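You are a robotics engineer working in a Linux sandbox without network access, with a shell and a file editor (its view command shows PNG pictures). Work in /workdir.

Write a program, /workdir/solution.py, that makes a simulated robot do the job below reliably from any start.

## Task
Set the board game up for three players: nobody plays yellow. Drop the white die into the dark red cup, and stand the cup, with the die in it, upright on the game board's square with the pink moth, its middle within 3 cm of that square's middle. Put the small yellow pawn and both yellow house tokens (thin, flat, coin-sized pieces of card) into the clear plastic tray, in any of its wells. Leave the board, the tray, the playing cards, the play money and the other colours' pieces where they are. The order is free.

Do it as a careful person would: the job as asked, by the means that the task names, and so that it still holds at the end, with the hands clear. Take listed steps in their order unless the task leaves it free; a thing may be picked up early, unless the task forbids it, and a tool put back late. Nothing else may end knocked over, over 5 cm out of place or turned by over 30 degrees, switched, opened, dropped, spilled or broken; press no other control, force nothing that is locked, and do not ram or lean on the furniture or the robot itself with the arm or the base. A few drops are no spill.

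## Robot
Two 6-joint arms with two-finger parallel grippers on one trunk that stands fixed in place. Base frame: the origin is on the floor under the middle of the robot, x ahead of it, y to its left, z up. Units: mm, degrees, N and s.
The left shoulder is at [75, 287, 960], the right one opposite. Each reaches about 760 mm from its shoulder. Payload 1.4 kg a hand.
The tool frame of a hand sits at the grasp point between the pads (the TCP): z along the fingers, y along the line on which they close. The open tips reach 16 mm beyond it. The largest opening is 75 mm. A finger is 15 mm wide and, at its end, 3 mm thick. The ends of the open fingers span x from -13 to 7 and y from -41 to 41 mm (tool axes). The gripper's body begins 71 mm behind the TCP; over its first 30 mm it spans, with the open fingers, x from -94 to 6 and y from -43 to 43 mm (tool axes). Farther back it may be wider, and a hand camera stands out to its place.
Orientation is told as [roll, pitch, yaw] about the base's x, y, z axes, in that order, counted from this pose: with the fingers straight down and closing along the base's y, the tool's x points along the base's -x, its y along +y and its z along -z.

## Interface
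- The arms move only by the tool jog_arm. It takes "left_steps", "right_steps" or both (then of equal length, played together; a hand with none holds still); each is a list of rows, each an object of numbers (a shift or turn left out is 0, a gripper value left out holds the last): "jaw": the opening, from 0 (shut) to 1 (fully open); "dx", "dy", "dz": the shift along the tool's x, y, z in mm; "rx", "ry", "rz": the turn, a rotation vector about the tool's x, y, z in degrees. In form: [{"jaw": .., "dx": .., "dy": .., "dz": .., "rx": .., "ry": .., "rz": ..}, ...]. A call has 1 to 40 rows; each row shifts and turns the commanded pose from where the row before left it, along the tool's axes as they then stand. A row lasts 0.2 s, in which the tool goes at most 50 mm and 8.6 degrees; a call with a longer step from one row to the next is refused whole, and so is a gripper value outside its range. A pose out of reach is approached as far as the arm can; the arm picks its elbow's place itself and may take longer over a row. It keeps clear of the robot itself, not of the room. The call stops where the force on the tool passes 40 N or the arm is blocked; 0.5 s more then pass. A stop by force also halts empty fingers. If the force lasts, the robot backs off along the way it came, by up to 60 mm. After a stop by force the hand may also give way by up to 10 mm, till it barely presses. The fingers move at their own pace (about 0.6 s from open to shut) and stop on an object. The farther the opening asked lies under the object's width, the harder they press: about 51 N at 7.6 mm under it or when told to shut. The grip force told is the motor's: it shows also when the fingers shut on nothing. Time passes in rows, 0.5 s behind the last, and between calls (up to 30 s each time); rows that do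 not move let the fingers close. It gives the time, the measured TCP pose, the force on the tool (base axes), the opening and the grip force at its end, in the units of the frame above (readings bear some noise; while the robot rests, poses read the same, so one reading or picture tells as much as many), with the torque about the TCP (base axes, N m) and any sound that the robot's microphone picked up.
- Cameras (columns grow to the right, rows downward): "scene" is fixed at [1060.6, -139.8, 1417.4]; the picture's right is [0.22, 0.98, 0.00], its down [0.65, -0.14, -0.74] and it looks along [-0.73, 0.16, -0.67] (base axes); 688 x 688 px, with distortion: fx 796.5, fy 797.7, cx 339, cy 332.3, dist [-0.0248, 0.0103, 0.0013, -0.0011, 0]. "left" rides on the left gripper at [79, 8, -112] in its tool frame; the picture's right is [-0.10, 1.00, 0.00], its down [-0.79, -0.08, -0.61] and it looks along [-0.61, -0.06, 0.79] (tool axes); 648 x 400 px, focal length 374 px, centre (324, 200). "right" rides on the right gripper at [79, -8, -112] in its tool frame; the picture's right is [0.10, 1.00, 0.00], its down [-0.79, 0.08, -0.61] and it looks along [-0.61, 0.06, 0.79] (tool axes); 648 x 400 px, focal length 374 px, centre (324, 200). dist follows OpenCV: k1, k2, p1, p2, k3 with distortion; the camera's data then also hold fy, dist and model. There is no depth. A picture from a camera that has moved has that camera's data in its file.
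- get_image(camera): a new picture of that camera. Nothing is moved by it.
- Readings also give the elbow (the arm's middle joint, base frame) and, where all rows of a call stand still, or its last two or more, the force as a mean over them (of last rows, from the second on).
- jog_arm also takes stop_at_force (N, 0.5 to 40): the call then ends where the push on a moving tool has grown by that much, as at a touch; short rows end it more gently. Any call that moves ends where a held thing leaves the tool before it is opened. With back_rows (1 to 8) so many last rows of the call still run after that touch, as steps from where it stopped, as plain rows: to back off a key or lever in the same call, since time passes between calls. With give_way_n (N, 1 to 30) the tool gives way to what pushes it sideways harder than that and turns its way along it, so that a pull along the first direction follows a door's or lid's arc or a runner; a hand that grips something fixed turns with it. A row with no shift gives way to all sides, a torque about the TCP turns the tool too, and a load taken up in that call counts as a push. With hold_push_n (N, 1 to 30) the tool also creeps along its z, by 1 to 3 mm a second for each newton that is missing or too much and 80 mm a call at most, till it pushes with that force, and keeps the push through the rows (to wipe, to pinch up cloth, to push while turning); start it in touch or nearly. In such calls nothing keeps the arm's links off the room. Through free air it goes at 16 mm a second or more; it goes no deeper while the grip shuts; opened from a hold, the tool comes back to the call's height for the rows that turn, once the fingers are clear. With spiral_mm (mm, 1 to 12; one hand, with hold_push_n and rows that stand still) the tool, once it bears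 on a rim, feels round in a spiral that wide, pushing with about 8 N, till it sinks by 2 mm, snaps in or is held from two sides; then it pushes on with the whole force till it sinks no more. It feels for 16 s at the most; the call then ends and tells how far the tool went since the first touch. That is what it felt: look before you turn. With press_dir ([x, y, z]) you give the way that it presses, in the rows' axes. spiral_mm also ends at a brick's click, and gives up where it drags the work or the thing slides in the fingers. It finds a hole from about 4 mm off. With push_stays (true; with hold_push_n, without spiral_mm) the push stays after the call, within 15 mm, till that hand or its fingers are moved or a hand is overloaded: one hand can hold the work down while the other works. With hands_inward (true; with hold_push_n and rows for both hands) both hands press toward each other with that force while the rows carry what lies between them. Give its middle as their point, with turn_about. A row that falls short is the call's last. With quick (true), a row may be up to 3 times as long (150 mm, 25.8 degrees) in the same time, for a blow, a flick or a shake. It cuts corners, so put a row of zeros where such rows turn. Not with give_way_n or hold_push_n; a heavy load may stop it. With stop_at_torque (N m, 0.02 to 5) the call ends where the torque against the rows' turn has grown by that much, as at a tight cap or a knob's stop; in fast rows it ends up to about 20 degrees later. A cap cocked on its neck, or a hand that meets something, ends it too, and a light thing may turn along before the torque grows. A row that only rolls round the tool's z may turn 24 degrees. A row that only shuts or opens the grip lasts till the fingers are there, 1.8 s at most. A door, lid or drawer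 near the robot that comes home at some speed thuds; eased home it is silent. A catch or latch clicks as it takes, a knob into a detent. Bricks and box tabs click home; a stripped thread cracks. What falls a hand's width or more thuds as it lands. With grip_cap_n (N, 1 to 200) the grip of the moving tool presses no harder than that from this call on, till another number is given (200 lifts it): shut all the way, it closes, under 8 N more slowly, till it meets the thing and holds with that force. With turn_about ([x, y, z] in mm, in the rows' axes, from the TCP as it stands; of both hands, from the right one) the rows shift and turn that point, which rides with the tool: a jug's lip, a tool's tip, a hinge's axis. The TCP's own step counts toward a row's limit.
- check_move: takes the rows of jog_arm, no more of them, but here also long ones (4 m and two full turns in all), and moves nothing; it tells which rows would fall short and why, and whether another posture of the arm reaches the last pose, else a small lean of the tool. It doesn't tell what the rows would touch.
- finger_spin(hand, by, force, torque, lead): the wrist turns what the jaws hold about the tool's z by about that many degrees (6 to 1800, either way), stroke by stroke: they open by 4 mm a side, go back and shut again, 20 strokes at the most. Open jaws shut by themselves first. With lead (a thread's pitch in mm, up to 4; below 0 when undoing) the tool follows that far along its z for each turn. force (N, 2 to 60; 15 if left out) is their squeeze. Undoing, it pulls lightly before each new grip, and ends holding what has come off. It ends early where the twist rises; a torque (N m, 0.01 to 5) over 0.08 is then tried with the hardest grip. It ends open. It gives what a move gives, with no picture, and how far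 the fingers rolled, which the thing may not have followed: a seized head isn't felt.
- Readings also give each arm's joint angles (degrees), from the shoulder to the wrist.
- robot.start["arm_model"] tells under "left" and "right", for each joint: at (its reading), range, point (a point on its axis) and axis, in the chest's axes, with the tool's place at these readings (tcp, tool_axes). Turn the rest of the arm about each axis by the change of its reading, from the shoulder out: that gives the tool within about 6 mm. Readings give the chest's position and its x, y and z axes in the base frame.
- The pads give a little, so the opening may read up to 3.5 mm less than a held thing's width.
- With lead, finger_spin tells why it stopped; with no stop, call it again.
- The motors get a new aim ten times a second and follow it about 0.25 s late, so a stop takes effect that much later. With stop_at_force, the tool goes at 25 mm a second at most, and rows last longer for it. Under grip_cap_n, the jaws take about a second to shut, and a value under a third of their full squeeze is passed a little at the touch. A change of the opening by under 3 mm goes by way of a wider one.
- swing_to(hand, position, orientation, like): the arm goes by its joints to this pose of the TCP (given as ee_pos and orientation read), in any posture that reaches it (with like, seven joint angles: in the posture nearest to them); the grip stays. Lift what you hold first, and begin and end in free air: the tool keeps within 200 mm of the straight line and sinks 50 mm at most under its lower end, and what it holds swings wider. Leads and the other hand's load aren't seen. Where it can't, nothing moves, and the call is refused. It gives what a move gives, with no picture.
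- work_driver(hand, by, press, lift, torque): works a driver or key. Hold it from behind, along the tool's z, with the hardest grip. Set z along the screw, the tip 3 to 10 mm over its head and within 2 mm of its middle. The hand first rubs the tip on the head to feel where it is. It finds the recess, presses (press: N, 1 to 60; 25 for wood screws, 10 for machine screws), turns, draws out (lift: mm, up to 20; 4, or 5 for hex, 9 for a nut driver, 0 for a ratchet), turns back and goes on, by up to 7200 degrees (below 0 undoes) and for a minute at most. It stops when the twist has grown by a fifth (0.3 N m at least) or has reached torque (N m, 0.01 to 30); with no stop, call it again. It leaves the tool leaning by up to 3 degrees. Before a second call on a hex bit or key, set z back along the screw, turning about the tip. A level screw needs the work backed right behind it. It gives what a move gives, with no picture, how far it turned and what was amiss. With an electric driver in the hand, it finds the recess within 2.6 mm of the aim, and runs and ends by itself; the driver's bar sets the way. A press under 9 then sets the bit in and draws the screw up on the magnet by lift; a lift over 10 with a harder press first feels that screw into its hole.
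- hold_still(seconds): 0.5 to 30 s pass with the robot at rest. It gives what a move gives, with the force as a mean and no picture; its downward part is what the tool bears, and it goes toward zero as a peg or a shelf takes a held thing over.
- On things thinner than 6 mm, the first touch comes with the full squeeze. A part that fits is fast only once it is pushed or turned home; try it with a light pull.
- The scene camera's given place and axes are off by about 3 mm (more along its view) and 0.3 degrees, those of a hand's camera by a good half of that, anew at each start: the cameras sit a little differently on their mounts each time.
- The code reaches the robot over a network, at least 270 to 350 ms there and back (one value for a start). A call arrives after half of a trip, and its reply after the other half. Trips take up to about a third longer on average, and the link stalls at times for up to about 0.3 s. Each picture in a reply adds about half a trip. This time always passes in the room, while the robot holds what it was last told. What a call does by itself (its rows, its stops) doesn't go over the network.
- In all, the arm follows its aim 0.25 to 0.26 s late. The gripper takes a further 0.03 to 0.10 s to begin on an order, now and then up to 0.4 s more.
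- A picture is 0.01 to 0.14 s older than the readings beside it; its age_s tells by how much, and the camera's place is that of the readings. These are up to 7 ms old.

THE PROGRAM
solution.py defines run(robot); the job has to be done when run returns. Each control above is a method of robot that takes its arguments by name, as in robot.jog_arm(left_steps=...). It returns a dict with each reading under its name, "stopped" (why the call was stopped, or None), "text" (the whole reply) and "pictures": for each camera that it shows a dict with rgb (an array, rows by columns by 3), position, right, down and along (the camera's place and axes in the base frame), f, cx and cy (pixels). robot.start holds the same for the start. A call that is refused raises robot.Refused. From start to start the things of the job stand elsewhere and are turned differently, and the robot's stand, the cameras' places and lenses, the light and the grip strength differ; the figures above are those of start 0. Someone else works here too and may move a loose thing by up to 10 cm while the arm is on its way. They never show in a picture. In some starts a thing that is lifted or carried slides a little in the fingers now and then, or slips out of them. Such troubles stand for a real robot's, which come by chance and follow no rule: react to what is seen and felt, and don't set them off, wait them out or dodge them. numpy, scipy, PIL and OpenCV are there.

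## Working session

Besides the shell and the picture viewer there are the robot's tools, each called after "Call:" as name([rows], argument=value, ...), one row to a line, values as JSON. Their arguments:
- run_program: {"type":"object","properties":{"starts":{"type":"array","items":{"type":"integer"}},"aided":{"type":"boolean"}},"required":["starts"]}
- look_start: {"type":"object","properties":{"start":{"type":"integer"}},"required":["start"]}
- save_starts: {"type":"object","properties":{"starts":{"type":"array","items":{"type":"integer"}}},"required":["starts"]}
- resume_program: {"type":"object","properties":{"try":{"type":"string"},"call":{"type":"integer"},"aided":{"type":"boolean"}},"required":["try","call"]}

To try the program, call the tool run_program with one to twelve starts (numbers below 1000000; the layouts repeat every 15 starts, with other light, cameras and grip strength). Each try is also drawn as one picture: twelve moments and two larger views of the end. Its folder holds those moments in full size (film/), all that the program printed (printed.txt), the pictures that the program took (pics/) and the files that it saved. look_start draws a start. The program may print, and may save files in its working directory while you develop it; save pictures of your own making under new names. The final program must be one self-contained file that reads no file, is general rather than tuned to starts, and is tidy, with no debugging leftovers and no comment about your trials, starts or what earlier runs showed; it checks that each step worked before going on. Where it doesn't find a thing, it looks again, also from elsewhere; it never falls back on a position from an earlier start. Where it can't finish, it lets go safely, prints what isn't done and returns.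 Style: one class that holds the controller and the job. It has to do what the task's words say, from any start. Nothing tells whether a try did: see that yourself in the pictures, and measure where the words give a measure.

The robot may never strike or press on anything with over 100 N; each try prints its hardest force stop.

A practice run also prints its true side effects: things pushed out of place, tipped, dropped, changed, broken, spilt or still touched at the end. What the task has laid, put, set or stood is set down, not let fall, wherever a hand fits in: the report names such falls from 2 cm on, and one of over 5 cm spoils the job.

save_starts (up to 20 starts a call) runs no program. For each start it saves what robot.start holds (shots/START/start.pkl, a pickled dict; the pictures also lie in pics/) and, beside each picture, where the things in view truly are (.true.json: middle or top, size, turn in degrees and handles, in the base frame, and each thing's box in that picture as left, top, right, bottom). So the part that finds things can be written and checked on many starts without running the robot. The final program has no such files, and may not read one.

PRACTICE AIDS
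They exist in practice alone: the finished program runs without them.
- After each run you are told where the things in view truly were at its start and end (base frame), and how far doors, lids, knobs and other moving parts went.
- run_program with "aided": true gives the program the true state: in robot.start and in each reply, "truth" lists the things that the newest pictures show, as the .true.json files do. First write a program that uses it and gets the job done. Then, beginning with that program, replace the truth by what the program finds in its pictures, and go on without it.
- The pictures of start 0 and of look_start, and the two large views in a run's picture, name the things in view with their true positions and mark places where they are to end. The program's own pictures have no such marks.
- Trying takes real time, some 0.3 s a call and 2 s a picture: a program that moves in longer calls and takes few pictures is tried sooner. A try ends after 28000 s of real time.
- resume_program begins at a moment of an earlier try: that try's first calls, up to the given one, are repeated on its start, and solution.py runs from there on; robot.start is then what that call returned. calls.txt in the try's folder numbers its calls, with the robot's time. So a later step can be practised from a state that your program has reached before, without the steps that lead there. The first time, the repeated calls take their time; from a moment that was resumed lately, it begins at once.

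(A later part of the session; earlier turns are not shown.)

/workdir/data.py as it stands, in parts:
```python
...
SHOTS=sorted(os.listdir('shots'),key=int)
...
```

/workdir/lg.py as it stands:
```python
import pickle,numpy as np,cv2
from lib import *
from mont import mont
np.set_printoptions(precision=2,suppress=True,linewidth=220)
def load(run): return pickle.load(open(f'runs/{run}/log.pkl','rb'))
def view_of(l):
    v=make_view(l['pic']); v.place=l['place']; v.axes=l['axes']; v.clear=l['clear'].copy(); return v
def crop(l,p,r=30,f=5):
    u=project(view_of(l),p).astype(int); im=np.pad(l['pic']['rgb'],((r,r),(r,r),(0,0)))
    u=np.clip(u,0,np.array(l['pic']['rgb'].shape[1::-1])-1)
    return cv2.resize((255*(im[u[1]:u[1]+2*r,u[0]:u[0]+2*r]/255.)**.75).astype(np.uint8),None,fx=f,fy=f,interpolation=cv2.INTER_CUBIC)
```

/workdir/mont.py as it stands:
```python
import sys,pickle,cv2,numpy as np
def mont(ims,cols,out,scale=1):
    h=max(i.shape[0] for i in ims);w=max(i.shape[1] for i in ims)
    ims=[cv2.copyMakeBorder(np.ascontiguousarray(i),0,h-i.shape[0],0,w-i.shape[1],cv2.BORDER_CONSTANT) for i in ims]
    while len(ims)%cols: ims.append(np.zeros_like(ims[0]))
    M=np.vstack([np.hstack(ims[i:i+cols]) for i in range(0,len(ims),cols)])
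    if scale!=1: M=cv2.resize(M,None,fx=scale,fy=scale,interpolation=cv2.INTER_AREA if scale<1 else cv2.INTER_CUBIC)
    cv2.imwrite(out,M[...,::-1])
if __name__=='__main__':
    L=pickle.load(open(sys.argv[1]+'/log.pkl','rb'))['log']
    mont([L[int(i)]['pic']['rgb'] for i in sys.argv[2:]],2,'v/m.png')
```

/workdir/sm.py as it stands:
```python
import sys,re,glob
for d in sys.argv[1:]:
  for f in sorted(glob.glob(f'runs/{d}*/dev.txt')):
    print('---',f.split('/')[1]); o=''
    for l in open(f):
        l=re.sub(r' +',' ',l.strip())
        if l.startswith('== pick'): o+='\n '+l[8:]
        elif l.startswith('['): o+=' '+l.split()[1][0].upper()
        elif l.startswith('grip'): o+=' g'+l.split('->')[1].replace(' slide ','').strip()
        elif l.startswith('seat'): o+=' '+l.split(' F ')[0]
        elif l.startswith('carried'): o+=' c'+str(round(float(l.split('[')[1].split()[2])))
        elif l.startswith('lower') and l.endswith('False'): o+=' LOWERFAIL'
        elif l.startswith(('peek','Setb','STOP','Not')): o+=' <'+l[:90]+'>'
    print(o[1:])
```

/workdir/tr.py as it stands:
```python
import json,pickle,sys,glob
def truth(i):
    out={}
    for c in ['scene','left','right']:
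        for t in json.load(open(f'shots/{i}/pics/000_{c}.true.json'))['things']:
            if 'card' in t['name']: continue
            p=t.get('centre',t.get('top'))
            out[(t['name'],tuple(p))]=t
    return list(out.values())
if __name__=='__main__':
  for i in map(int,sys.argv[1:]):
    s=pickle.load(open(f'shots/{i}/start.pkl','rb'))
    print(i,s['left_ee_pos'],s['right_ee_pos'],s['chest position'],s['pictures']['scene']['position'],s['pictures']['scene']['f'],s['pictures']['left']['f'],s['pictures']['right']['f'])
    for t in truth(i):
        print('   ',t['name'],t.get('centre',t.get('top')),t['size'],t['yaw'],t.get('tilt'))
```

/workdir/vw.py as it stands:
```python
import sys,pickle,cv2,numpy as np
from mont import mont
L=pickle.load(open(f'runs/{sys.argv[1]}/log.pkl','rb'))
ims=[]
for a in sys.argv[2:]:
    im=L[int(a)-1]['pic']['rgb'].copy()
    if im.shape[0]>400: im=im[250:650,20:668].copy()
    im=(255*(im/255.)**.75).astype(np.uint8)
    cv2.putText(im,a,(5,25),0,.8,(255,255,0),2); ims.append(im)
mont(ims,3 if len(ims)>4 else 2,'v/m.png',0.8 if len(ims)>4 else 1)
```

Call:
run_program(starts=[111,112,113,114,115,116,117,118,119,120])

```text
start 111: the program ran to its end; ended at 305 s after 130 calls; force stops 0; side effects: none; picture: runs/029_start111/film.png
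truly, at the start (base frame, mm): die middle [408.0, 30.0, 746.0], turned 131.0 degrees; dice cup middle [416.0, -109.0, 778.0], turned 149.0 degrees; pink moth square top [545.0, -169.0, 741.0], turned -90.0 degrees; yellow pawn middle [425.0, 103.0, 745.0], turned -90.0 degrees; clear game tray middle [576.0, 232.0, 753.0], turned -1.0 degrees; yellow house token middle [393.0, 76.0, 740.0], turned 171.0 degrees; yellow house token middle [447.0, 354.0, 740.0], turned 124.0 degrees; yellow-backed purple crab card middle [443.0, -199.0, 740.0]; yellow-backed golden moth card middle [450.0, -197.0, 744.0]; yellow-backed night moth card middle [449.0, -197.0, 743.0]; yellow-backed silver whale card middle [453.0, -197.0, 746.0]; yellow-backed sand crab card middle [447.0, -199.0, 742.0]; yellow-backed white egret card middle [453.0, -197.0, 745.0]; yellow-backed turtle card middle [445.0, -201.0, 741.0]; yellow-backed red crane card middle [452.0, -198.0, 745.0]; yellow-backed speckled hen card middle [451.0, -200.0, 744.0]
truly, at the end (base frame, mm): dice cup middle [544.0, -164.0, 778.0], turned 149.0 degrees; pink moth square top [545.0, -169.0, 741.0], turned -90.0 degrees; yellow pawn middle [568.0, 270.0, 749.0], turned -14.0 degrees; clear game tray middle [576.0, 232.0, 753.0], turned -1.0 degrees; yellow house token middle [529.0, 256.0, 744.0], turned 164.0 degrees; yellow house token middle [526.0, 308.0, 744.0], turned 136.0 degrees; blue-backed golden carp card middle [454.0, -302.0, 746.0]; blue-backed pink moth card middle [449.0, -297.0, 740.0]; blue-backed squid card middle [450.0, -307.0, 741.0]; blue-backed golden pheasant card middle [457.0, -303.0, 745.0]; blue-backed blue whale card middle [452.0, -293.0, 741.0]; blue-backed yellow fish card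 middle [453.0, -309.0, 742.0]; blue-backed green carp card middle [457.0, -298.0, 745.0]; blue-backed red beetle card middle [455.0, -307.0, 743.0]; blue-backed brown snail card middle [457.0, -306.0, 744.0]; blue-backed green snail card middle [455.0, -292.0, 742.0]
The game is set up for three players.

start 112: the program ran to its end; ended at 297 s after 132 calls; force stops 0; side effects: none; picture: runs/029_start112/film.png
truly, at the start (base frame, mm): die middle [453.0, 99.0, 746.0], turned -94.0 degrees; dice cup middle [415.0, -90.0, 778.0], turned -43.0 degrees; pink moth square top [545.0, -169.0, 741.0], turned -90.0 degrees; yellow pawn middle [425.0, 103.0, 745.0], turned -90.0 degrees; clear game tray middle [618.0, 191.0, 753.0], turned -176.0 degrees; yellow house token middle [466.0, 62.0, 740.0], turned -41.0 degrees; yellow house token middle [389.0, 428.0, 740.0], turned -169.0 degrees; yellow-backed purple crab card middle [443.0, -199.0, 740.0]; yellow-backed golden moth card middle [450.0, -197.0, 744.0]; yellow-backed sand crab card middle [447.0, -199.0, 742.0]; yellow-backed night moth card middle [449.0, -197.0, 743.0]; yellow-backed silver whale card middle [453.0, -197.0, 746.0]; yellow-backed turtle card middle [445.0, -201.0, 741.0]; yellow-backed white egret card middle [453.0, -197.0, 745.0]; yellow-backed speckled hen card middle [451.0, -200.0, 744.0]; yellow-backed starfish card middle [456.0, -203.0, 742.0]
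truly, at the end (base frame, mm): dice cup middle [539.0, -168.0, 778.0], turned -42.0 degrees; pink moth square top [545.0, -169.0, 741.0], turned -90.0 degrees; yellow pawn middle [582.0, 114.0, 749.0], turned -13.0 degrees; clear game tray middle [618.0, 191.0, 753.0], turned -176.0 degrees; yellow house token middle [582.0, 162.0, 744.0], turned -46.0 degrees; yellow house token middle [578.0, 260.0, 744.0], turned -165.0 degrees; blue-backed golden carp card middle [454.0, -302.0, 746.0]; blue-backed pink moth card middle [449.0, -297.0, 740.0]; blue-backed squid card middle [450.0, -307.0, 741.0]; blue-backed golden pheasant card middle [457.0, -303.0, 745.0]; blue-backed blue whale card middle [452.0, -293.0, 741.0]; blue-backed yellow fish card middle [453.0, -309.0, 742.0]; blue-backed green carp card middle [457.0, -298.0, 745.0]; blue-backed red beetle card middle [455.0, -307.0, 743.0]; blue-backed green snail card middle [455.0, -292.0, 742.0]; blue-backed brown snail card middle [457.0, -306.0, 744.0]
The game is set up for three players.

start 113: the program ran to its end; ended at 293 s after 126 calls; force stops 0; side effects: none; picture: runs/029_start113/film.png
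truly, at the start (base frame, mm): die middle [398.0, 15.0, 746.0], turned 83.0 degrees; dice cup middle [417.0, -80.0, 778.0], turned 65.0 degrees; pink moth square top [545.0, -169.0, 741.0], turned -90.0 degrees; yellow pawn middle [425.0, 103.0, 745.0], turned -90.0 degrees; clear game tray middle [619.0, 164.0, 753.0], turned -19.0 degrees; yellow house token middle [426.0, 334.0, 740.0], turned -93.0 degrees; yellow house token middle [503.0, 399.0, 740.0], turned 13.0 degrees; yellow-backed purple crab card middle [443.0, -199.0, 740.0]; yellow-backed golden moth card middle [450.0, -197.0, 744.0]; yellow-backed night moth card middle [449.0, -197.0, 743.0]; yellow-backed silver whale card middle [453.0, -197.0, 746.0]; yellow-backed sand crab card middle [447.0, -199.0, 742.0]; yellow-backed turtle card middle [445.0, -201.0, 741.0]; yellow-backed red crane card middle [452.0, -198.0, 745.0]; yellow-backed starfish card middle [456.0, -203.0, 742.0]; blue-backed blue whale card middle [452.0, -293.0, 741.0]
truly, at the end (base frame, mm): dice cup middle [537.0, -169.0, 778.0], turned 66.0 degrees; pink moth square top [545.0, -169.0, 741.0], turned -90.0 degrees; yellow pawn middle [551.0, 109.0, 749.0], turned -15.0 degrees; clear game tray middle [619.0, 164.0, 753.0], turned -19.0 degrees; yellow house token middle [608.0, 248.0, 744.0], turned -105.0 degrees; yellow house token middle [593.0, 202.0, 744.0], turned 15.0 degrees; blue-backed golden carp card middle [454.0, -302.0, 746.0]; blue-backed pink moth card middle [449.0, -297.0, 740.0]; blue-backed squid card middle [450.0, -307.0, 741.0]; blue-backed golden pheasant card middle [457.0, -303.0, 745.0]; blue-backed blue whale card middle [452.0, -293.0, 741.0]; blue-backed yellow fish card middle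 [453.0, -309.0, 742.0]; blue-backed green carp card middle [457.0, -298.0, 745.0]; blue-backed red beetle card middle [455.0, -307.0, 743.0]; blue-backed green snail card middle [455.0, -292.0, 742.0]; blue-backed brown snail card middle [457.0, -306.0, 744.0]
The game is set up for three players.

start 114: the program ran to its end; ended at 362 s after 161 calls; force stops 0; side effects: yellow house token was let fall 4 cm into its place; picture: runs/029_start114/film.png
truly, at the start (base frame, mm): die middle [373.0, 34.0, 746.0], turned 127.0 degrees; dice cup middle [400.0, -86.0, 778.0], turned 66.0 degrees; pink moth square top [495.0, -169.0, 741.0], turned -90.0 degrees; yellow pawn middle [375.0, 103.0, 745.0], turned -90.0 degrees; clear game tray middle [568.0, 180.0, 753.0], turned 175.0 degrees; yellow house token middle [394.0, 333.0, 740.0], turned 99.0 degrees; yellow house token middle [401.0, 214.0, 740.0], turned 69.0 degrees; yellow-backed silver whale card middle [403.0, -197.0, 746.0]; yellow-backed golden moth card middle [400.0, -197.0, 744.0]; yellow-backed white egret card middle [403.0, -197.0, 745.0]; yellow-backed night moth card middle [399.0, -197.0, 743.0]; yellow-backed sand crab card middle [397.0, -199.0, 742.0]; yellow-backed red crane card middle [402.0, -198.0, 745.0]; yellow-backed purple crab card middle [393.0, -199.0, 740.0]; yellow-backed turtle card middle [395.0, -201.0, 741.0]; yellow-backed speckled hen card middle [401.0, -200.0, 744.0]
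truly, at the end (base frame, mm): dice cup middle [496.0, -165.0, 778.0], turned 67.0 degrees; yellow pawn middle [555.0, 161.0, 749.0], turned -105.0 degrees; clear game tray middle [572.0, 178.0, 753.0], turned 174.0 degrees; yellow house token middle [521.0, 130.0, 744.0], turned 104.0 degrees; yellow house token middle [513.0, 174.0, 744.0], turned 73.0 degrees; blue-backed golden carp card middle [404.0, -302.0, 746.0]; blue-backed golden pheasant card middle [407.0, -303.0, 745.0]; blue-backed pink moth card middle [399.0, -297.0, 740.0]; blue-backed squid card middle [400.0, -307.0, 741.0]; blue-backed green carp card middle [407.0, -298.0, 745.0]; blue-backed blue whale card middle [402.0, -293.0, 741.0]; blue-backed yellow fish card middle [403.0, -309.0, 742.0]; blue-backed red beetle card middle [405.0, -307.0, 743.0]; blue-backed brown snail card middle [407.0, -306.0, 744.0]; blue-backed green snail card middle [405.0, -292.0, 742.0]; blue-backed grey heron card middle [407.0, -294.0, 744.0]
STOP stopped in row 8 (left hand): the held thing left the tool; the commanded pose is now the measured one
Setback: a move ended early: stopped in row 8 (left hand): the held thing left the tool; the commanded pose is now the measured one.
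STOP stopped in row 9 (left hand): the held thing left the tool; the commanded pose is now the measured one
Setback: a move ended early: stopped in row 9 (left hand): the held thing left the tool; the commanded pose is now the measured one.
Setback: no pawn is in sight.
The game is set up for three players.

start 115: the program ran to its end; ended at 310 s after 129 calls; force stops 0; side effects: none; picture: runs/029_start115/film.png
truly, at the start (base frame, mm): die middle [431.0, 24.0, 746.0], turned 47.0 degrees; dice cup middle [432.0, -68.0, 778.0], turned 123.0 degrees; pink moth square top [545.0, -169.0, 741.0], turned -90.0 degrees; yellow pawn middle [425.0, 103.0, 745.0], turned -90.0 degrees; clear game tray middle [601.0, 94.0, 753.0], turned 4.0 degrees; yellow house token middle [410.0, 147.0, 740.0], turned 94.0 degrees; yellow house token middle [457.0, 400.0, 740.0], turned -156.0 degrees; yellow-backed purple crab card middle [443.0, -199.0, 740.0]; yellow-backed golden moth card middle [450.0, -197.0, 744.0]; yellow-backed sand crab card middle [447.0, -199.0, 742.0]; yellow-backed night moth card middle [449.0, -197.0, 743.0]; yellow-backed silver whale card middle [453.0, -197.0, 746.0]; yellow-backed turtle card middle [445.0, -201.0, 741.0]; yellow-backed speckled hen card middle [451.0, -200.0, 744.0]; yellow-backed starfish card middle [456.0, -203.0, 742.0]; blue-backed blue whale card middle [452.0, -293.0, 741.0]
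truly, at the end (base frame, mm): dice cup middle [551.0, -168.0, 778.0], turned 123.0 degrees; pink moth square top [545.0, -169.0, 741.0], turned -90.0 degrees; yellow pawn middle [533.0, 179.0, 749.0], turned -8.0 degrees; clear game tray middle [601.0, 94.0, 753.0], turned 4.0 degrees; yellow house token middle [573.0, 152.0, 744.0], turned 105.0 degrees; yellow house token middle [553.0, 116.0, 744.0], turned -166.0 degrees; blue-backed golden carp card middle [454.0, -302.0, 746.0]; blue-backed pink moth card middle [449.0, -297.0, 740.0]; blue-backed squid card middle [450.0, -307.0, 741.0]; blue-backed golden pheasant card middle [457.0, -303.0, 745.0]; blue-backed blue whale card middle [452.0, -293.0, 741.0]; blue-backed yellow fish card middle [453.0, -309.0, 742.0]; blue-backed green carp card middle [457.0, -298.0, 745.0]; blue-backed red beetle card middle [455.0, -307.0, 743.0]; blue-backed brown snail card middle [457.0, -306.0, 744.0]; blue-backed green snail card middle [455.0, -292.0, 742.0]
Setback: no die is in sight.
The game is set up for three players.

start 116: the program ran to its end; ended at 289 s after 127 calls; force stops 0; side effects: none; picture: runs/029_start116/film.png
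truly, at the start (base frame, mm): die middle [351.0, -24.0, 746.0], turned 91.0 degrees; dice cup middle [390.0, -87.0, 778.0], turned 31.0 degrees; pink moth square top [495.0, -169.0, 741.0], turned -90.0 degrees; yellow pawn middle [375.0, 103.0, 745.0], turned -90.0 degrees; clear game tray middle [570.0, 121.0, 753.0], turned -100.0 degrees; yellow house token middle [393.0, 48.0, 740.0], turned 86.0 degrees; yellow house token middle [368.0, 443.0, 740.0], turned -129.0 degrees; yellow-backed silver whale card middle [403.0, -197.0, 746.0]; yellow-backed golden moth card middle [400.0, -197.0, 744.0]; yellow-backed white egret card middle [403.0, -197.0, 745.0]; yellow-backed night moth card middle [399.0, -197.0, 743.0]; yellow-backed red crane card middle [402.0, -198.0, 745.0]; yellow-backed sand crab card middle [397.0, -199.0, 742.0]; yellow-backed purple crab card middle [393.0, -199.0, 740.0]; yellow-backed turtle card middle [395.0, -201.0, 741.0]; yellow-backed speckled hen card middle [401.0, -200.0, 744.0]
truly, at the end (base frame, mm): dice cup middle [497.0, -167.0, 778.0], turned 31.0 degrees; pink moth square top [495.0, -169.0, 741.0], turned -90.0 degrees; yellow pawn middle [596.0, 157.0, 749.0], turned -17.0 degrees; clear game tray middle [570.0, 121.0, 753.0], turned -100.0 degrees; yellow house token middle [508.0, 186.0, 744.0], turned 136.0 degrees; yellow house token middle [482.0, 93.0, 744.0], turned -135.0 degrees; blue-backed golden carp card middle [404.0, -302.0, 746.0]; blue-backed golden pheasant card middle [407.0, -303.0, 745.0]; blue-backed pink moth card middle [399.0, -297.0, 740.0]; blue-backed squid card middle [400.0, -307.0, 741.0]; blue-backed green carp card middle [407.0, -298.0, 745.0]; blue-backed blue whale card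 middle [402.0, -293.0, 741.0]; blue-backed yellow fish card middle [403.0, -309.0, 742.0]; blue-backed red beetle card middle [405.0, -307.0, 743.0]; blue-backed brown snail card middle [407.0, -306.0, 744.0]; blue-backed green snail card middle [405.0, -292.0, 742.0]
The game is set up for three players.

start 117: the program ran to its end; ended at 281 s after 124 calls; force stops 0; side effects: yellow house token was let fall 4 cm into its place; picture: runs/029_start117/film.png
truly, at the start (base frame, mm): die middle [447.0, -50.0, 746.0], turned -154.0 degrees; dice cup middle [433.0, -162.0, 778.0], turned 83.0 degrees; pink moth square top [545.0, -219.0, 741.0], turned -90.0 degrees; yellow pawn middle [425.0, 53.0, 745.0], turned -90.0 degrees; clear game tray middle [570.0, 60.0, 753.0], turned 0.0 degrees; yellow house token middle [388.0, 150.0, 740.0], turned 129.0 degrees; yellow house token middle [390.0, 294.0, 740.0], turned -71.0 degrees; blue play note middle [441.0, -565.0, 741.0]; game bank's top blue play note middle [443.0, -567.0, 743.0]; blue-backed squid card middle [450.0, -357.0, 741.0]; blue-backed golden carp card middle [454.0, -352.0, 746.0]; blue-backed yellow fish card middle [453.0, -359.0, 742.0]; blue-backed red beetle card middle [455.0, -357.0, 743.0]; blue-backed golden pheasant card middle [457.0, -353.0, 745.0]; blue-backed brown snail card middle [457.0, -356.0, 744.0]; blue-backed pink moth card middle [449.0, -347.0, 740.0]
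truly, at the end (base frame, mm): dice cup middle [544.0, -215.0, 778.0], turned 81.0 degrees; pink moth square top [545.0, -219.0, 741.0], turned -90.0 degrees; yellow pawn middle [570.0, 137.0, 749.0], turned -13.0 degrees; clear game tray middle [570.0, 60.0, 753.0], turned 0.0 degrees; yellow house token middle [526.0, 114.0, 744.0], turned 134.0 degrees; yellow house token middle [507.0, 161.0, 744.0], turned -77.0 degrees; yellow-backed purple crab card middle [443.0, -249.0, 740.0]; yellow-backed turtle card middle [445.0, -251.0, 741.0]; yellow-backed sand crab card middle [447.0, -249.0, 742.0]; yellow-backed golden moth card middle [450.0, -247.0, 744.0]; yellow-backed night moth card middle [449.0, -247.0, 743.0]; yellow-backed speckled hen card middle [451.0, -250.0, 744.0]; yellow-backed silver whale card middle [453.0, -247.0, 746.0]; yellow-backed red crane card middle [452.0, -248.0, 745.0]; blue-backed golden carp card middle [454.0, -352.0, 746.0]; blue-backed pink moth card middle [449.0, -347.0, 740.0]
STOP stopped in row 12 (left hand): the held thing left the tool; the commanded pose is now the measured one
Setback: a move ended early: stopped in row 12 (left hand): the held thing left the tool; the commanded pose is now the measured one.
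The game is set up for three players.

start 118: the program ran to its end; ended at 279 s after 128 calls; force stops 0; side effects: none; picture: runs/029_start118/film.png
truly, at the start (base frame, mm): die middle [347.0, 15.0, 746.0], turned -157.0 degrees; dice cup middle [399.0, -98.0, 778.0], turned -50.0 degrees; pink moth square top [495.0, -169.0, 741.0], turned -90.0 degrees; yellow pawn middle [375.0, 103.0, 745.0], turned -90.0 degrees; clear game tray middle [566.0, 117.0, 753.0], turned 107.0 degrees; yellow house token middle [403.0, 298.0, 740.0], turned -179.0 degrees; yellow house token middle [450.0, 314.0, 740.0], turned -151.0 degrees; yellow-backed silver whale card middle [403.0, -197.0, 746.0]; yellow-backed golden moth card middle [400.0, -197.0, 744.0]; yellow-backed white egret card middle [403.0, -197.0, 745.0]; yellow-backed night moth card middle [399.0, -197.0, 743.0]; yellow-backed red crane card middle [402.0, -198.0, 745.0]; yellow-backed sand crab card middle [397.0, -199.0, 742.0]; yellow-backed purple crab card middle [393.0, -199.0, 740.0]; yellow-backed turtle card middle [395.0, -201.0, 741.0]; yellow-backed speckled hen card middle [401.0, -200.0, 744.0]
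truly, at the end (base frame, mm): dice cup middle [492.0, -171.0, 778.0], turned -51.0 degrees; pink moth square top [495.0, -169.0, 741.0], turned -90.0 degrees; yellow pawn middle [505.0, 138.0, 749.0], turned 1.0 degrees; clear game tray middle [566.0, 117.0, 753.0], turned 107.0 degrees; yellow house token middle [496.0, 96.0, 744.0], turned -179.0 degrees; yellow house token middle [475.0, 132.0, 744.0], turned -149.0 degrees; blue-backed golden carp card middle [404.0, -302.0, 746.0]; blue-backed golden pheasant card middle [407.0, -303.0, 745.0]; blue-backed pink moth card middle [399.0, -297.0, 740.0]; blue-backed squid card middle [400.0, -307.0, 741.0]; blue-backed green carp card middle [407.0, -298.0, 745.0]; blue-backed blue whale card middle [402.0, -293.0, 741.0]; blue-backed yellow fish card middle [403.0, -309.0, 742.0]; blue-backed red beetle card middle [405.0, -307.0, 743.0]; blue-backed brown snail card middle [407.0, -306.0, 744.0]; blue-backed green snail card middle [405.0, -292.0, 742.0]
The game is set up for three players.

start 119: the program ran to its end; ended at 282 s after 123 calls; force stops 0; side effects: none; picture: runs/029_start119/film.png
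truly, at the start (base frame, mm): die middle [348.0, -27.0, 746.0], turned 30.0 degrees; dice cup middle [375.0, -123.0, 778.0], turned 169.0 degrees; pink moth square top [495.0, -219.0, 741.0], turned -90.0 degrees; yellow pawn middle [375.0, 53.0, 745.0], turned -90.0 degrees; clear game tray middle [542.0, 84.0, 753.0], turned -178.0 degrees; yellow house token middle [402.0, 242.0, 740.0], turned -14.0 degrees; yellow house token middle [404.0, 315.0, 740.0], turned -81.0 degrees; yellow-backed silver whale card middle [403.0, -247.0, 746.0]; yellow-backed golden moth card middle [400.0, -247.0, 744.0]; yellow-backed red crane card middle [402.0, -248.0, 745.0]; yellow-backed night moth card middle [399.0, -247.0, 743.0]; yellow-backed sand crab card middle [397.0, -249.0, 742.0]; yellow-backed speckled hen card middle [401.0, -250.0, 744.0]; yellow-backed purple crab card middle [393.0, -249.0, 740.0]; yellow-backed turtle card middle [395.0, -251.0, 741.0]; yellow-backed starfish card middle [406.0, -253.0, 742.0]
truly, at the end (base frame, mm): dice cup middle [496.0, -221.0, 778.0], turned 175.0 degrees; pink moth square top [495.0, -219.0, 741.0], turned -90.0 degrees; yellow pawn middle [503.0, 21.0, 749.0], turned -14.0 degrees; clear game tray middle [540.0, 88.0, 753.0], turned -179.0 degrees; yellow house token middle [515.0, 60.0, 744.0], turned -15.0 degrees; yellow house token middle [491.0, 160.0, 744.0], turned -76.0 degrees; yellow-backed turtle card middle [395.0, -251.0, 741.0]; yellow-backed purple crab card middle [393.0, -249.0, 740.0]; yellow-backed sand crab card middle [397.0, -249.0, 742.0]; blue-backed golden carp card middle [404.0, -352.0, 746.0]; yellow-backed golden moth card middle [400.0, -247.0, 744.0]; yellow-backed silver whale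 card middle [403.0, -247.0, 746.0]; yellow-backed night moth card middle [399.0, -247.0, 743.0]; yellow-backed red crane card middle [402.0, -248.0, 745.0]; yellow-backed speckled hen card middle [401.0, -250.0, 744.0]; blue-backed pink moth card middle [399.0, -347.0, 740.0]
The game is set up for three players.

start 120: the program ran to its end; ended at 1143 s after 511 calls; force stops 0; side effects: none; picture: runs/029_start120/film.png
truly, at the start (base frame, mm): die middle [458.0, -23.0, 746.0], turned -150.0 degrees; dice cup middle [424.0, -136.0, 778.0], turned 129.0 degrees; pink moth square top [545.0, -219.0, 741.0], turned -90.0 degrees; yellow pawn middle [425.0, 53.0, 745.0], turned -90.0 degrees; clear game tray middle [594.0, 152.0, 753.0], turned 90.0 degrees; yellow house token middle [427.0, 121.0, 740.0], turned -105.0 degrees; yellow house token middle [408.0, 164.0, 740.0], turned 20.0 degrees; yellow-backed golden moth card middle [450.0, -247.0, 744.0]; yellow-backed silver whale card middle [453.0, -247.0, 746.0]; yellow-backed night moth card middle [449.0, -247.0, 743.0]; yellow-backed purple crab card middle [443.0, -249.0, 740.0]; yellow-backed sand crab card middle [447.0, -249.0, 742.0]; yellow-backed red crane card middle [452.0, -248.0, 745.0]; yellow-backed turtle card middle [445.0, -251.0, 741.0]; yellow-backed speckled hen card middle [451.0, -250.0, 744.0]; yellow-backed starfish card middle [456.0, -253.0, 742.0]
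truly, at the end (base frame, mm): dice cup middle [542.0, -217.0, 778.0], turned 126.0 degrees; pink moth square top [545.0, -219.0, 741.0], turned -90.0 degrees; yellow pawn middle [533.0, 146.0, 749.0], turned 152.0 degrees; clear game tray middle [594.0, 152.0, 753.0], turned 90.0 degrees; yellow house token middle [513.0, 136.0, 744.0], turned -105.0 degrees; yellow house token middle [528.0, 183.0, 744.0], turned 14.0 degrees; yellow-backed purple crab card middle [443.0, -249.0, 740.0]; yellow-backed turtle card middle [445.0, -251.0, 741.0]; yellow-backed sand crab card middle [447.0, -249.0, 742.0]; yellow-backed golden moth card middle [450.0, -247.0, 744.0]; yellow-backed night moth card middle [449.0, -247.0, 743.0]; yellow-backed speckled hen card middle [451.0, -250.0, 744.0]; yellow-backed silver whale card middle [453.0, -247.0, 746.0]; yellow-backed red crane card middle [452.0, -248.0, 745.0]; blue-backed golden carp card middle [454.0, -352.0, 746.0]; blue-backed pink moth card middle [449.0, -347.0, 740.0]
truly, parts that move: game box lid turns from 0 (shut) to 150 (open) degrees: -0 at the start, -0 to -0 on the way, -0 at the end
Setback: no pawn is in sight.
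Setback: no pawn is in sight.
Setback: no pawn is in sight.
Setback: no pawn is in sight.
Setback: no pawn is in sight.
Setback: no pawn is in sight.
Setback: no pawn is in sight.
Setback: no pawn is in sight.
Not done: the yellow pawn is not in the tray.
```

```bash
cd /workdir && python sm.py 029 | cut -c1-260; grep -n -A16 "== pick pawn" runs/029_start120/dev.txt | cut -c1-250 | head -40
```

```text
--- 029_start111
S
 die L L g12.5[0.3 0.2] c853 L c836 L g22.5[0.1 0.2] R <peek True> S
 cup R R g59.8[-0.5 -0.4] c820 S g75.3[-0.1 0.6] S
 token L L seat [0.2, -0.04, -0.1] roll -0.2 pitch 0 yaw 15 g19.5[-0.1 0.8] c800 S g29.5[0. 0.3] L S
 token L L seat [-0.18, 0.03, 0.11] roll 0.4 pitch 0 yaw 0 g19.8[-0.5 -0.5] c793 S g29.8[-0.1 -1.4] L S
 pawn L L g26.0[0.2 0.8] c800 S g35.7[-0.4 0.1] L S
--- 029_start112
S L
 die L L g12.3[2. 0.1] c854 L g22.7[-0.6 -0.1] R <peek True> S
 cup R R g60.8[-0.6 -0.2] c820 S g74.8[-1. -0.4] S
 token L L seat [-0.22, 0.09, 0.08] roll 0.4 pitch 0 yaw 15 g19.5[ 0.1 -0.8] c792 S g29.4[-0.1 -0.2] L S
 token L L seat [-0.32, -0.22, 0.14, 0.13, 0.07] roll 1.0 pitch 0 yaw 0 g19.4[ 0.2 -1. ] c798 S g29.3[ 0.1 -0.1] L S
 pawn L L g25.9[ 0.5 -0.1] c801 S g35.9[ 0.4 -1. ] L S
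--- 029_start113
S
 die L L g12.6[ 1.8 -1.2] c853 L g22.7[ 0. -0.4] R <peek True> S
 cup R R g60.4[-1.2 -0.9] c819 S g74.7[0.1 0.3] S
 token L L seat [-0.05, -0.04] roll -0.0 pitch 0 yaw -15 g19.5[-0.2 -0.4] c792 S g29.5[-1.6 0.2] L S
 token L L seat [-0.26, 0.05, 0.12] roll 0.3 pitch 0 yaw 0 g19.7[0.1 0.3] c800 S g29.6[-0.4 -0.1] L S
 pawn L L g25.7[0.8 0.4] c794 S g35.8[-0.1 0.5] L S
--- 029_start114
S L L R
 die R R g12.6[1. 1.3] c846 R g22.3[-1.2 -1.2] R <peek True> S
 cup R R g60.7[-1.2 -0.4] c818 S g74.9[-1.5 -0.6] S
 token L L seat [-0.05, -0.14] roll 0.1 pitch 0 yaw 0 g19.5[-0.1 0.9] <STOP stopped in row 8 (left hand): the held thing left the tool; the commanded pose is now> <Setback: a move ended early: stopped in row 8 (left hand): the held thing left the tool; t> g26.
 token L L seat [-0.09, -0.09] roll 0.0 pitch 1 yaw 0 g19.9[0.3 0.1] <STOP stopped in row 9 (left hand): the held thing left the tool; the commanded pose is now> <Setback: a move ended early: stopped in row 9 (left hand): the held thing left the tool; t> c775 
 token L L seat [0.09, -0.06] roll -0.0 pitch -6 yaw 0 g19.3[0.2 0.3] c799 S g29.4[-0.6 -0.2] L S
 pawn L L <Setback: no pawn is in sight.> S L
 pawn L L g26.1[0.5 0.1] c803 S g35.8[1.7 0.9] L S
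--- 029_start115
S
 die L <Setback: no die is in sight.> S L
 die L L g12.6[ 1.4 -6.2] c855 L g22.5[0. 0.] R <peek True> S
 cup R R g61.2[-0.6 -0.6] c820 S g74.7[-0.4 0.5] S
 token L L seat [-0.1, -0.08] roll -0.2 pitch 1 yaw -45 g19.2[-0.1 1. ] c798 S g29.3[-0.4 -0.3] L S
 token L L seat [-0.08, 0.15] roll 0.2 pitch 0 yaw 0 g19.6[-0.3 -0.4] c795 S g29.5[-2.4 1.3] L S
 pawn L L g25.3[ 0.5 -0.6] c795 S g35.6[-0.4 -0.1] L S
--- 029_start116
S
 die R R g12.7[0.1 1. ] c845 R g22.3[-0.1 0.5] R <peek True> S
 cup R R g60.8[ 0.7 -0.1] c820 S g74.9[-0.1 0.6] S
 token L L seat [0.26, -0.28, -0.13, -0.03] roll -0.8 pitch 0 yaw 15 g19.8[-0.1 1.4] c797 S g29.6[0.3 0.2] L S
 token L L seat [-0.29, 0.13, 0.03, 0.13] roll 0.1 pitch 0 yaw 0 g19.8[-0.3 -0.9] c801 S g29.8[-0.3 0.9] L S
 pawn L L g25.6[ 0.5 -0.3] c803 S g35.9[ 0. -0.2] L S
--- 029_start117
S
 die R R g12.8[7.6 2.6] c842 R g22.4[0. 0.] R <peek True> S
 cup R R g60.7[-0.2 -0.1] c820 S g75.3[ 0.2 -0.3] S
 token L L seat [0.32, 0.08, -0.13] roll -0.2 pitch 0 yaw 0 g19.5[-0.3 0.6] <STOP stopped in row 12 (left hand): the held thing left the tool; the commanded pose is no> <Setback: a move ended early: stopped in row 12 (left hand): the held thing left the tool; 
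 token L L seat [0.34, 0.17, -0.23, -0.21, -0.05] roll -0.5 pitch 0 yaw 0 g19.3[0.1 0.7] c801 S g29.3[-0.3 0.5] L S
 pawn L L g25.7[ 0.9 -2. ] c792 S g35.7[-0.2 0.5] L S
--- 029_start118
S
 die L L g12.4[0. 1.6] c852 L g22.4[-0.2 0.3] R <peek True> S
 cup R R g60.6[-0.4 -0.2] c819 S g74.8[-1.7 -0.7] S
 token L L seat [0.16, -0.03, -0.15] roll -0.2 pitch 0 yaw 0 g20.2[0.6 0.6] c797 S g29.9[-0.2 -0.2] L S
 token L L seat [0.19, -0.1, -0.2] roll -0.2 pitch 0 yaw 0 g19.8[-0.7 0.3] c799 S g29.7[-0.3 -0.5] L S
 pawn L L g26.0[ 0.9 -0.8] c801 S g35.6[-0.2 0.3] L S
--- 029_start119
S
 die L L g12.3[ 0.1 -0.3] c852 L g22.5[ 0.3 -0.1] R <peek True> S
 cup R R g61.5[-0.8 0.1] c819 S g75.1[-2. -0.2] S
 token L L seat [-0.02, -0.01] roll -0.1 pitch 0 yaw 0 g19.5[-0.9 0.3] c799 S g29.4[-1.2 -0.6] L S
 token L L seat [0.1, -0.08] roll -0.3 pitch 0 yaw 0 g19.4[-0.1 0.2] c794 S g29.7[-0.1 -0.1] L S
 pawn L L g26.0[ 0.7 -0.3] c798 S g36.0[ 0.6 -0.1] L S
--- 029_start120
S L
 die R R g12.7[3.9 2.5] c842 R g22.4[-2. 0.1] R <peek True> S L L R L R L L L R
 cup R R g60.6[-1. -0.5] c818 S g75.3[-2.2 0.3] S L L R S
 token L L seat [0.1, -0.07] roll -0.0 pitch 1 yaw 0 g19.5[0.3 0.1] c794 S g29.6[ 0.5 -0.2] L S
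 token L L seat [0.05, -0.06] roll -0.1 pitch 0 yaw 0 g19.7[ 0.7 -0. ] c798 S g29.5[-1.5 0.3] L S
 pawn L L g25.7[ 0. -0.4] c797 S g35.5[-0. 0.1] L S L L R L R L L L R L R L
 pawn <Setback: no pawn is in sight.> S L L R L R L L L R L R L
 pawn <Setback: no pawn is in sight.> S L L R L R L L L R L R L
 pawn <Setback: no pawn is in sight.> S L L R L R L L L R L R L
 pawn <Setback: no pawn is in sight.> S L L R L R L L L R L R L
 pawn <Setback: no pawn is in sight.> S L L R L R L L L R L R L
 pawn <Setback: no pawn is in sight.> S L L R L R L L L R L R L
 pawn <Setback: no pawn is in sight.> S L L R L R L L L R L R L
 pawn <Setback: no pawn is in sight.> S <Not done: the yellow pawn is not in the tray.>
99:== pick pawn
100-[35 left t=338.0] [392.  53. 883.   2.  -6.   0.]
101-     pawn[427.  49.]90 s0.87 | token[530. 181.] s0.65   unseen: ['tray', 'die', 'die', 'die', 'die', 'die', 'moth', 'cup', 'token'] 1.8s
102-[36 left t=343.9] [425.  47. 796.  -0.  -7.   0.]
103-     pawn[427.  49.]90 s0.91 | token[530. 181.] s0.75   unseen: ['tray', 'die', 'die', 'die', 'die', 'die', 'moth', 'cup', 'token'] 2.2s
104-  lower left [423.7  49.4 756.5   0.   -6.   -0. ] miss [ 0.6  0.2  1.8 -0.3 -0.1  0. ] lag [ 2.  -1.4  7.5 -0.2 -1.   0.1] True
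105-  touch [ 0.1 -0.5 -1.6 -0.1 -0.  -0. ] lag 10.9
106-  grip left 42.3 -> 25.7 slide [ 0.  -0.4]
107-  carried pawn [552.3 135.  796.6  -0.4 -30.    0. ] w 25.7 25.8
108-[37 scene t=361.2] 
109-     tray[598. 150.]90 s0.71   unseen: ['die', 'die', 'die', 'die', 'die', 'moth', 'cup', 'token', 'token'] 1.9s
110-  lower left [553.  140.3 768.1   0.  -30.    0. ] miss [-0.6 -0.6 -1.3  0.1 -0.   0. ] lag [ 0.4 -4.7  5.8 -0.6 -0.5  0.3] True
111-  grip left 25.8 -> 35.5 slide [-0.   0.1]
112-[38 left t=371.4] [552. 140. 805.   0. -29.  -0.]
113-        unseen: ['tray', 'die', 'die', 'die', 'die', 'die', 'moth', 'cup', 'token', 'token'] 2.0s
114-[39 scene t=379.0] 
115-     tray[598. 150.]91 s0.78 | moth[ 546. -222.] s0.53 | token[515. 134.] s0.90 | token[530. 181.] s0.75   unseen: ['die', 'die', 'die', 'die', 'die', 'cup'] 6.0s
--
140:== pick pawn
141-Setback: no pawn is in sight.
142-[52 scene t=474.6] 
143-     tray[599. 150.]91 s0.78 | moth[ 546. -222.] s0.53 | token[515. 134.] s0.73 | token[530. 181.] s0.66   unseen: ['die', 'die', 'die', 'die', 'die', 'cup'] 6.7s
144-[53 left t=484.8] [374.  15. 925.   2.  -0.  -0.]
145-     token[530. 181.] s0.61   unseen: ['tray', 'die', 'die', 'die', 'die', 'die', 'moth', 'cup', 'token'] 2.3s
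146-[54 left t=489.7] [378. 187. 921.  -1.   1.   0.]
147-     token[515. 134.] s0.61 | token[530. 181.] s0.62   unseen: ['tray', 'die', 'die', 'die', 'die', 'die', 'moth', 'cup'] 2.1s
148-[55 right t=497.4] [ 378. -171.  927.    1.    1.   -0.]
149-     cup[ 545. -222.] s0.97   unseen: ['tray', 'die', 'die', 'die', 'die', 'die', 'moth', 'token', 'token'] 2.0s
150-[56 left t=505.0] [373. 367. 923.  -1.  -0.  -0.]
151-        unseen: ['tray', 'die', 'die', 'die', 'die', 'die', 'moth', 'cup', 'token', 'token'] 2.1s
152-[57 right t=512.3] [ 375. -328.  926.    0.    0.    0.]
153-        unseen: ['tray', 'die', 'die', 'die', 'die', 'die', 'moth', 'cup', 'token', 'token'] 2.1s
154-[58 left t=520.3] [373. 497. 925.  -1.  -1.   0.]
155-        unseen: ['tray', 'die', 'die', 'die', 'die', 'die', 'moth', 'cup', 'token', 'token'] 1.5s
156-[59 left t=526.8] [446.  21. 923.   4. -18.  -2.]
--
168:== pick pawn
169-Setback: no pawn is in sight.
170-[65 scene t=570.7] 
171-     tray[599. 150.]91 s0.78 | moth[ 546. -222.] s0.53 | token[515. 134.] s0.73 | token[530. 181.] s0.65   unseen: ['die', 'die', 'die', 'die', 'die', 'cup'] 5.8s
```

```bash
cd /workdir && sed -n 1,72p runs/029_start120/dev.txt | cut -c1-230 | grep -v -E "^  (lower|touch|grip|carried)" | sed 's/unseen.*//' ; python vw.py 029_start120 1 38 39 54
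```

```text
[1 scene t=2.7] 
     tray[593. 164.]90 s0.81 | token[407. 173.] s0.84 | token[426. 130.] s0.81 | pawn[425.  62.]90 s0.88 | die[458. -13.]30 s0.86 | die[599. -91.]85 s0.80 | die[ 701. -101.]45 s0.79 | die[ 788. -391.]175 s0.79 | die[645. -85.]90 s
[2 left t=14.6] [377.  11. 928.  -0.  -0.  -0.]
     token[405. 159.] s0.82 | token[425. 116.] s0.79 | pawn[423.  47.]91 s0.82 | die[457. -30.]30 s0.82 | cup[ 424. -146.] s0.92   
== pick die
[3 right t=24.7] [404. -65. 884.   0. -18.  30.]
     token[425. 119.] s0.84 | pawn[424.  51.]89 s0.87 | die[457. -25.]30 s0.89   
[4 right t=31.2] [456. -27. 798.   0. -19.  30.]
     token[425. 120.] s1.04 | pawn[424.  52.]90 s0.93 | die[457. -25.]30 s0.89   
[5 right t=49.0] [ 419. -145.  842.   -1.  -17.   30.]
     cup[ 425. -140.] s0.80   
[6 right t=65.8] [ 426. -128.  867.   -0.    7.   90.]
  peek True
[7 scene t=71.0] 
     tray[594. 154.]90 s0.78 | token[406. 163.] s0.82 | token[425. 120.] s1.04 | pawn[424.  52.]90 s0.93 | die[ 599. -104.]85 s0.82 | die[ 703. -115.]45 s0.79 | die[ 790. -410.]175 s0.79 | die[646. -99.]90 s0.80 | upended token[ 3
[8 left t=83.1] [376.  10. 929.   1.  -1.   0.]
     token[406. 163.] s0.82 | token[425. 120.] s0.78 | pawn[424.  51.]91 s0.82 | cup[ 423. -140.] s0.90   
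[9 left t=89.2] [373. 190. 923.  -0.   1.   0.]
     token[407. 163.] s0.80 | token[426. 119.] s0.77 | pawn[425.  51.]91 s0.84   
[10 right t=96.5] [ 373. -170.  927.    1.    1.    0.]
     cup[ 423. -141.] s0.89   
[11 left t=104.2] [373. 369. 925.  -0.   0.   0.]
     token[407. 163.] s0.78   
[12 right t=111.6] [ 374. -326.  926.    0.    0.    0.]
     cup[ 422. -141.] s0.89   
[13 left t=120.3] [373. 496. 927.  -1.  -1.   0.]
        
[14 left t=127.2] [450.  15. 925.   3. -18.  -2.]
        
[15 left t=132.1] [446. 189. 925.  -1. -18.   1.]
        
[16 right t=140.6] [ 445. -169.  929.    0.  -17.    0.]
     moth[ 544. -222.] s0.53   
== pick cup
[17 right t=146.1] [ 375. -142.  880.    0.  -17.    0.]
     pawn[426.  50.]89 s0.89 | cup[ 424. -141.] s0.91   
[18 right t=151.8] [ 420. -139.  857.    0.  -19.   -0.]
     cup[ 424. -141.] s0.87   
[19 scene t=168.0] 
        
[20 scene t=185.6] 
     tray[596. 153.]89 s0.77 | token[408. 163.] s0.78 | token[427. 120.] s0.77 | pawn[426.  50.]89 s0.89 | moth[ 544. -221.] s0.53 | upended token[ 385. -218.]0 s1.00   
[21 left t=196.1] [379.  13. 925.   2.  -1.  -0.]
     token[408. 163.] s0.82 | token[427. 119.] s0.80 | pawn[425.  50.]91 s0.84   
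[22 left t=201.4] [374. 186. 924.  -1.   1.  -0.]
     token[408. 163.] s0.80 | token[427. 119.] s0.76 | pawn[426.  50.]91 s0.84   
[23 right t=209.3] [ 375. -171.  927.    1.    1.    0.]
     cup[ 544. -221.] s0.94   
[24 scene t=215.0] 
     tray[596. 153.]89 s0.78 | token[408. 163.] s0.80 | token[427. 119.] s0.76 | pawn[426.  50.]91 s0.84 | moth[ 544. -221.] s0.53   
== pick token
[25 left t=225.6] [410. 121. 883.   1.  -0.  -0.]
     token[408. 162.] s0.93 | token[427. 119.] s0.90 | pawn[426.  50.]90 s0.88   
[26 left t=231.6] [426. 116. 790.  -0.  -1.   0.]
     token[409. 162.] s1.18 | token[428. 119.] s1.19 | pawn[426.  50.]91 s0.92   
  seat [0.1, -0.07] roll -0.0 pitch 1 yaw 0 F [4.9, -2.0, 3.3]
```

View /workdir/v/m.png

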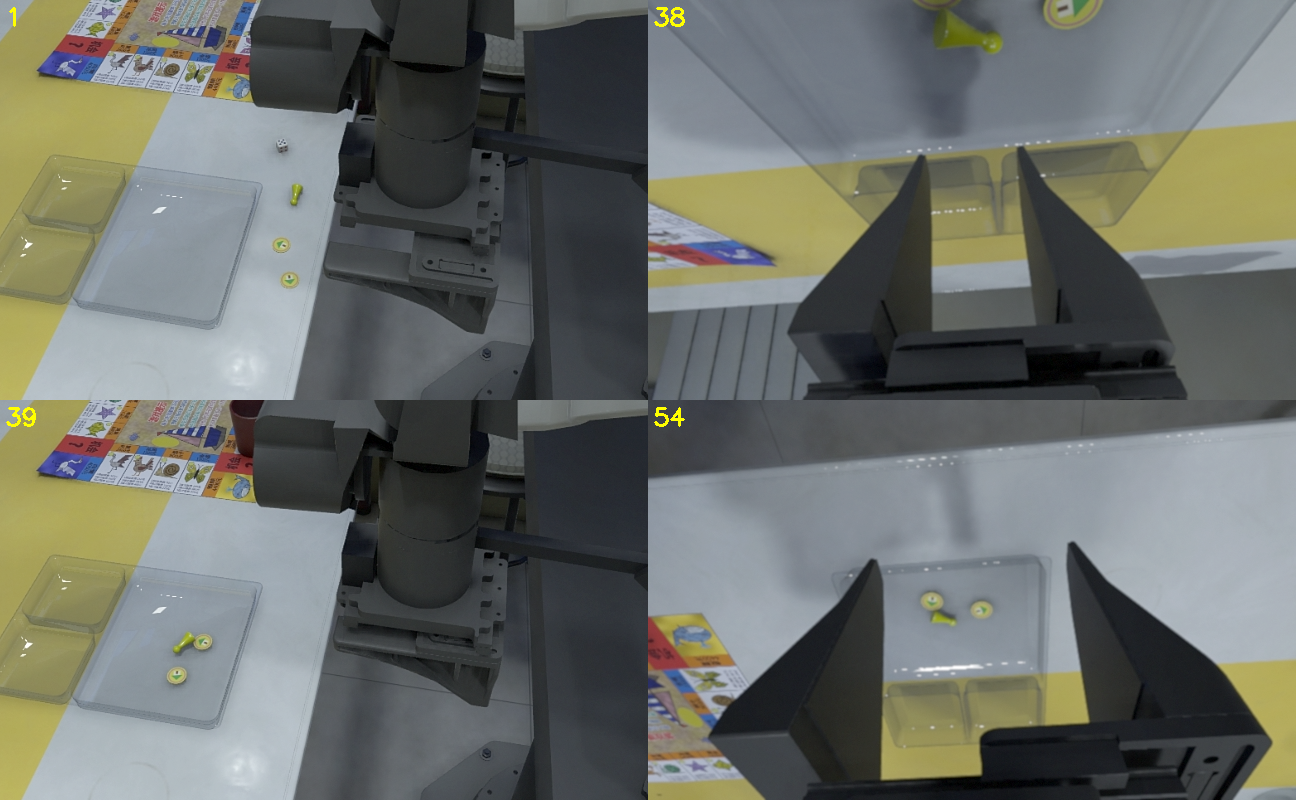

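```bash
cd /workdir && python - <<'EOF'
from data import *
P_={}
for s in SHOTS:
    p=pickle.load(open(f'shots/{s}/start.pkl','rb'))['pictures']['scene']; P_[int(s)]=np.array(p['position'])
for r in sorted(glob.glob('runs/02[79]*')): P_[int(r.split('start')[1])]=np.array(load(r[5:])[0]['pic']['position'])
for k in range(15): print(k,[f'{s}:{P_[s].round().astype(int)}' for s in sorted(P_) if s%15==k])
EOF
sed -n 1,8p runs/029_start115/dev.txt | cut -c1-250; grep -A9 "== pick pawn" runs/029_start114/dev.txt | head -12 | cut -c1-250; sed -n 1,8p runs/029_start114/dev.txt | cut -c1-250
```

```text
0 ['0:[1061 -140 1417]', '30:[ 934    1 1565]', '45:[ 679 -463 1539]', '60:[ 934 -560 1808]', '120:[ 293  615 1426]']
1 ['1:[1121   16 1467]', '31:[1004  278 1546]', '46:[1380 -122 1683]', '61:[ 725  542 1570]', '106:[ 420  534 1626]']
2 ['2:[1341  118 1599]', '32:[ 944 -163 1504]', '47:[1051  -44 1408]', '62:[ 810 -617 1812]', '107:[ 994   61 1482]']
3 ['3:[1017  -35 1492]', '33:[ 937  350 1515]', '48:[ 863 -399 1458]', '63:[ 759 -347 1575]', '108:[1002  384 1424]']
4 ['4:[ 989 -118 1628]', '34:[1219  110 1414]', '49:[ 396  738 1420]', '64:[1014 -316 1528]', '109:[1350 -307 1728]']
5 ['5:[1332  -85 1640]', '35:[1057   57 1439]', '50:[ 995  -50 1503]', '65:[ 904  102 1596]', '110:[ 988  425 1388]']
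6 ['6:[ 410 -586 1425]', '36:[ 383 -604 1399]', '51:[ 470 -589 1418]', '66:[ 776 -287 1586]', '111:[ 993 -335 1358]']
7 ['7:[ 875 -222 1584]', '37:[1091  244 1462]', '52:[ 897 -317 1506]', '67:[ 910 -228 1555]', '112:[1177  171 1345]']
8 ['8:[1033  354 1493]', '38:[ 964  368 1552]', '53:[ 806  712 1394]', '68:[1070  357 1450]', '113:[ 840  690 1395]']
9 ['9:[ 832 -230 1547]', '39:[ 571 -588 1370]', '54:[ 878  573 1336]', '114:[ 344 -536 1466]']
10 ['10:[1071  423 1384]', '25:[ 638 -578 1886]', '40:[1082 -133 1418]', '55:[1326   66 1725]', '115:[ 907  355 1586]']
11 ['11:[1070  -70 1451]', '41:[1013  -43 1526]', '56:[ 909 -302 1489]', '116:[ 890 -270 1530]']
12 ['12:[1033  -45 1479]', '42:[ 466  591 1558]', '57:[1088 -128 1384]', '102:[1056  228 1418]', '117:[1022  325 1463]']
13 ['13:[ 956  198 1529]', '43:[1298  265 1665]', '58:[1077 -117 1372]', '118:[ 940 -385 1369]']
14 ['14:[ 454 -612 1446]', '44:[ 684 -463 1522]', '59:[ 854  138 1612]', '119:[ 834  229 1607]']
[1 scene t=2.6] 
     cup[434. -70.] s0.92 | moth[ 549. -169.] s0.58 | tray[603.  97.]4 s0.69 | token[459. 400.] s0.69 | token[414. 146.] s0.63 | pawn[428. 102.]90 s0.79 | die[435.  22.]45 s0.83   unseen: [] 8.8s
== pick die
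[2 left t=15.6] [413.   1. 886.  -1.  -6.  45.]
     token[411. 139.] s0.82 | pawn[426.  95.]90 s0.86   unseen: ['cup', 'moth', 'tray', 'token'] 3.9s
Setback: no die is in sight.
[3 scene t=23.5] 
     cup[432. -78.] s0.94 | moth[ 546. -177.] s1.00 | tray[602.  91.]4 s0.70 | token[457. 394.] s0.69 | token[411. 139.] s0.82 | pawn[426.  95.]90 s0.86   unseen: [] 8.7s
== pick pawn
[25 left t=290.2] [359. 107. 888.   2.   0.  -0.]
     pawn[377. 102.]89 s0.89 | token[525. 130.] s0.71   unseen: ['moth', 'tray', 'cup', 'token'] 1.8s
[26 left t=296.0] [377.  99. 794.  -0.  -1.  -1.]
        unseen: ['moth', 'tray', 'cup', 'token', 'token'] 2.1s
Setback: no pawn is in sight.
[27 scene t=304.0] 
     moth[ 495. -170.] s0.51 | tray[574. 183.]174 s0.84 | cup[ 498. -166.] s0.92 | token[525. 130.] s0.71 | token[517. 174.] s0.62   unseen: [] 6.3s
[28 left t=314.0] [333.  17. 926.   4.  -0.  -0.]
     pawn[386.  49.]65 s0.84   unseen: ['moth', 'tray', 'cup', 'token', 'token'] 2.0s
== pick pawn
[29 left t=319.5] [370.  53. 888.  -1.  -1. -25.]
[1 scene t=2.8] 
     moth[ 491. -167.] s0.56 | tray[569. 184.]174 s0.80 | token[401. 216.] s0.62 | token[395. 336.] s0.54   unseen: [] 7.5s
[2 left t=14.0] [328.  11. 927.  -1.  -0.   0.]
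     token[398. 199.] s0.85 | pawn[372.  89.]90 s0.84 | die[370.  20.]35 s0.90   unseen: ['moth', 'tray', 'token'] 2.7s
[3 left t=19.4] [326. 190. 923.  -1.   1.  -0.]
     token[400. 205.] s0.83 | token[395. 325.] s0.87 | pawn[374.  93.]90 s0.87 | die[371.  23.]35 s0.84   unseen: ['moth', 'tray'] 2.3s
[4 right t=27.0] [ 321. -174.  928.   -0.   -0.    0.]
     moth[ 490. -174.] s0.51 | die[372.  25.]35 s0.85 | cup[400. -90.] s0.80   unseen: ['tray', 'token', 'token', 'pawn'] 2.7s
```

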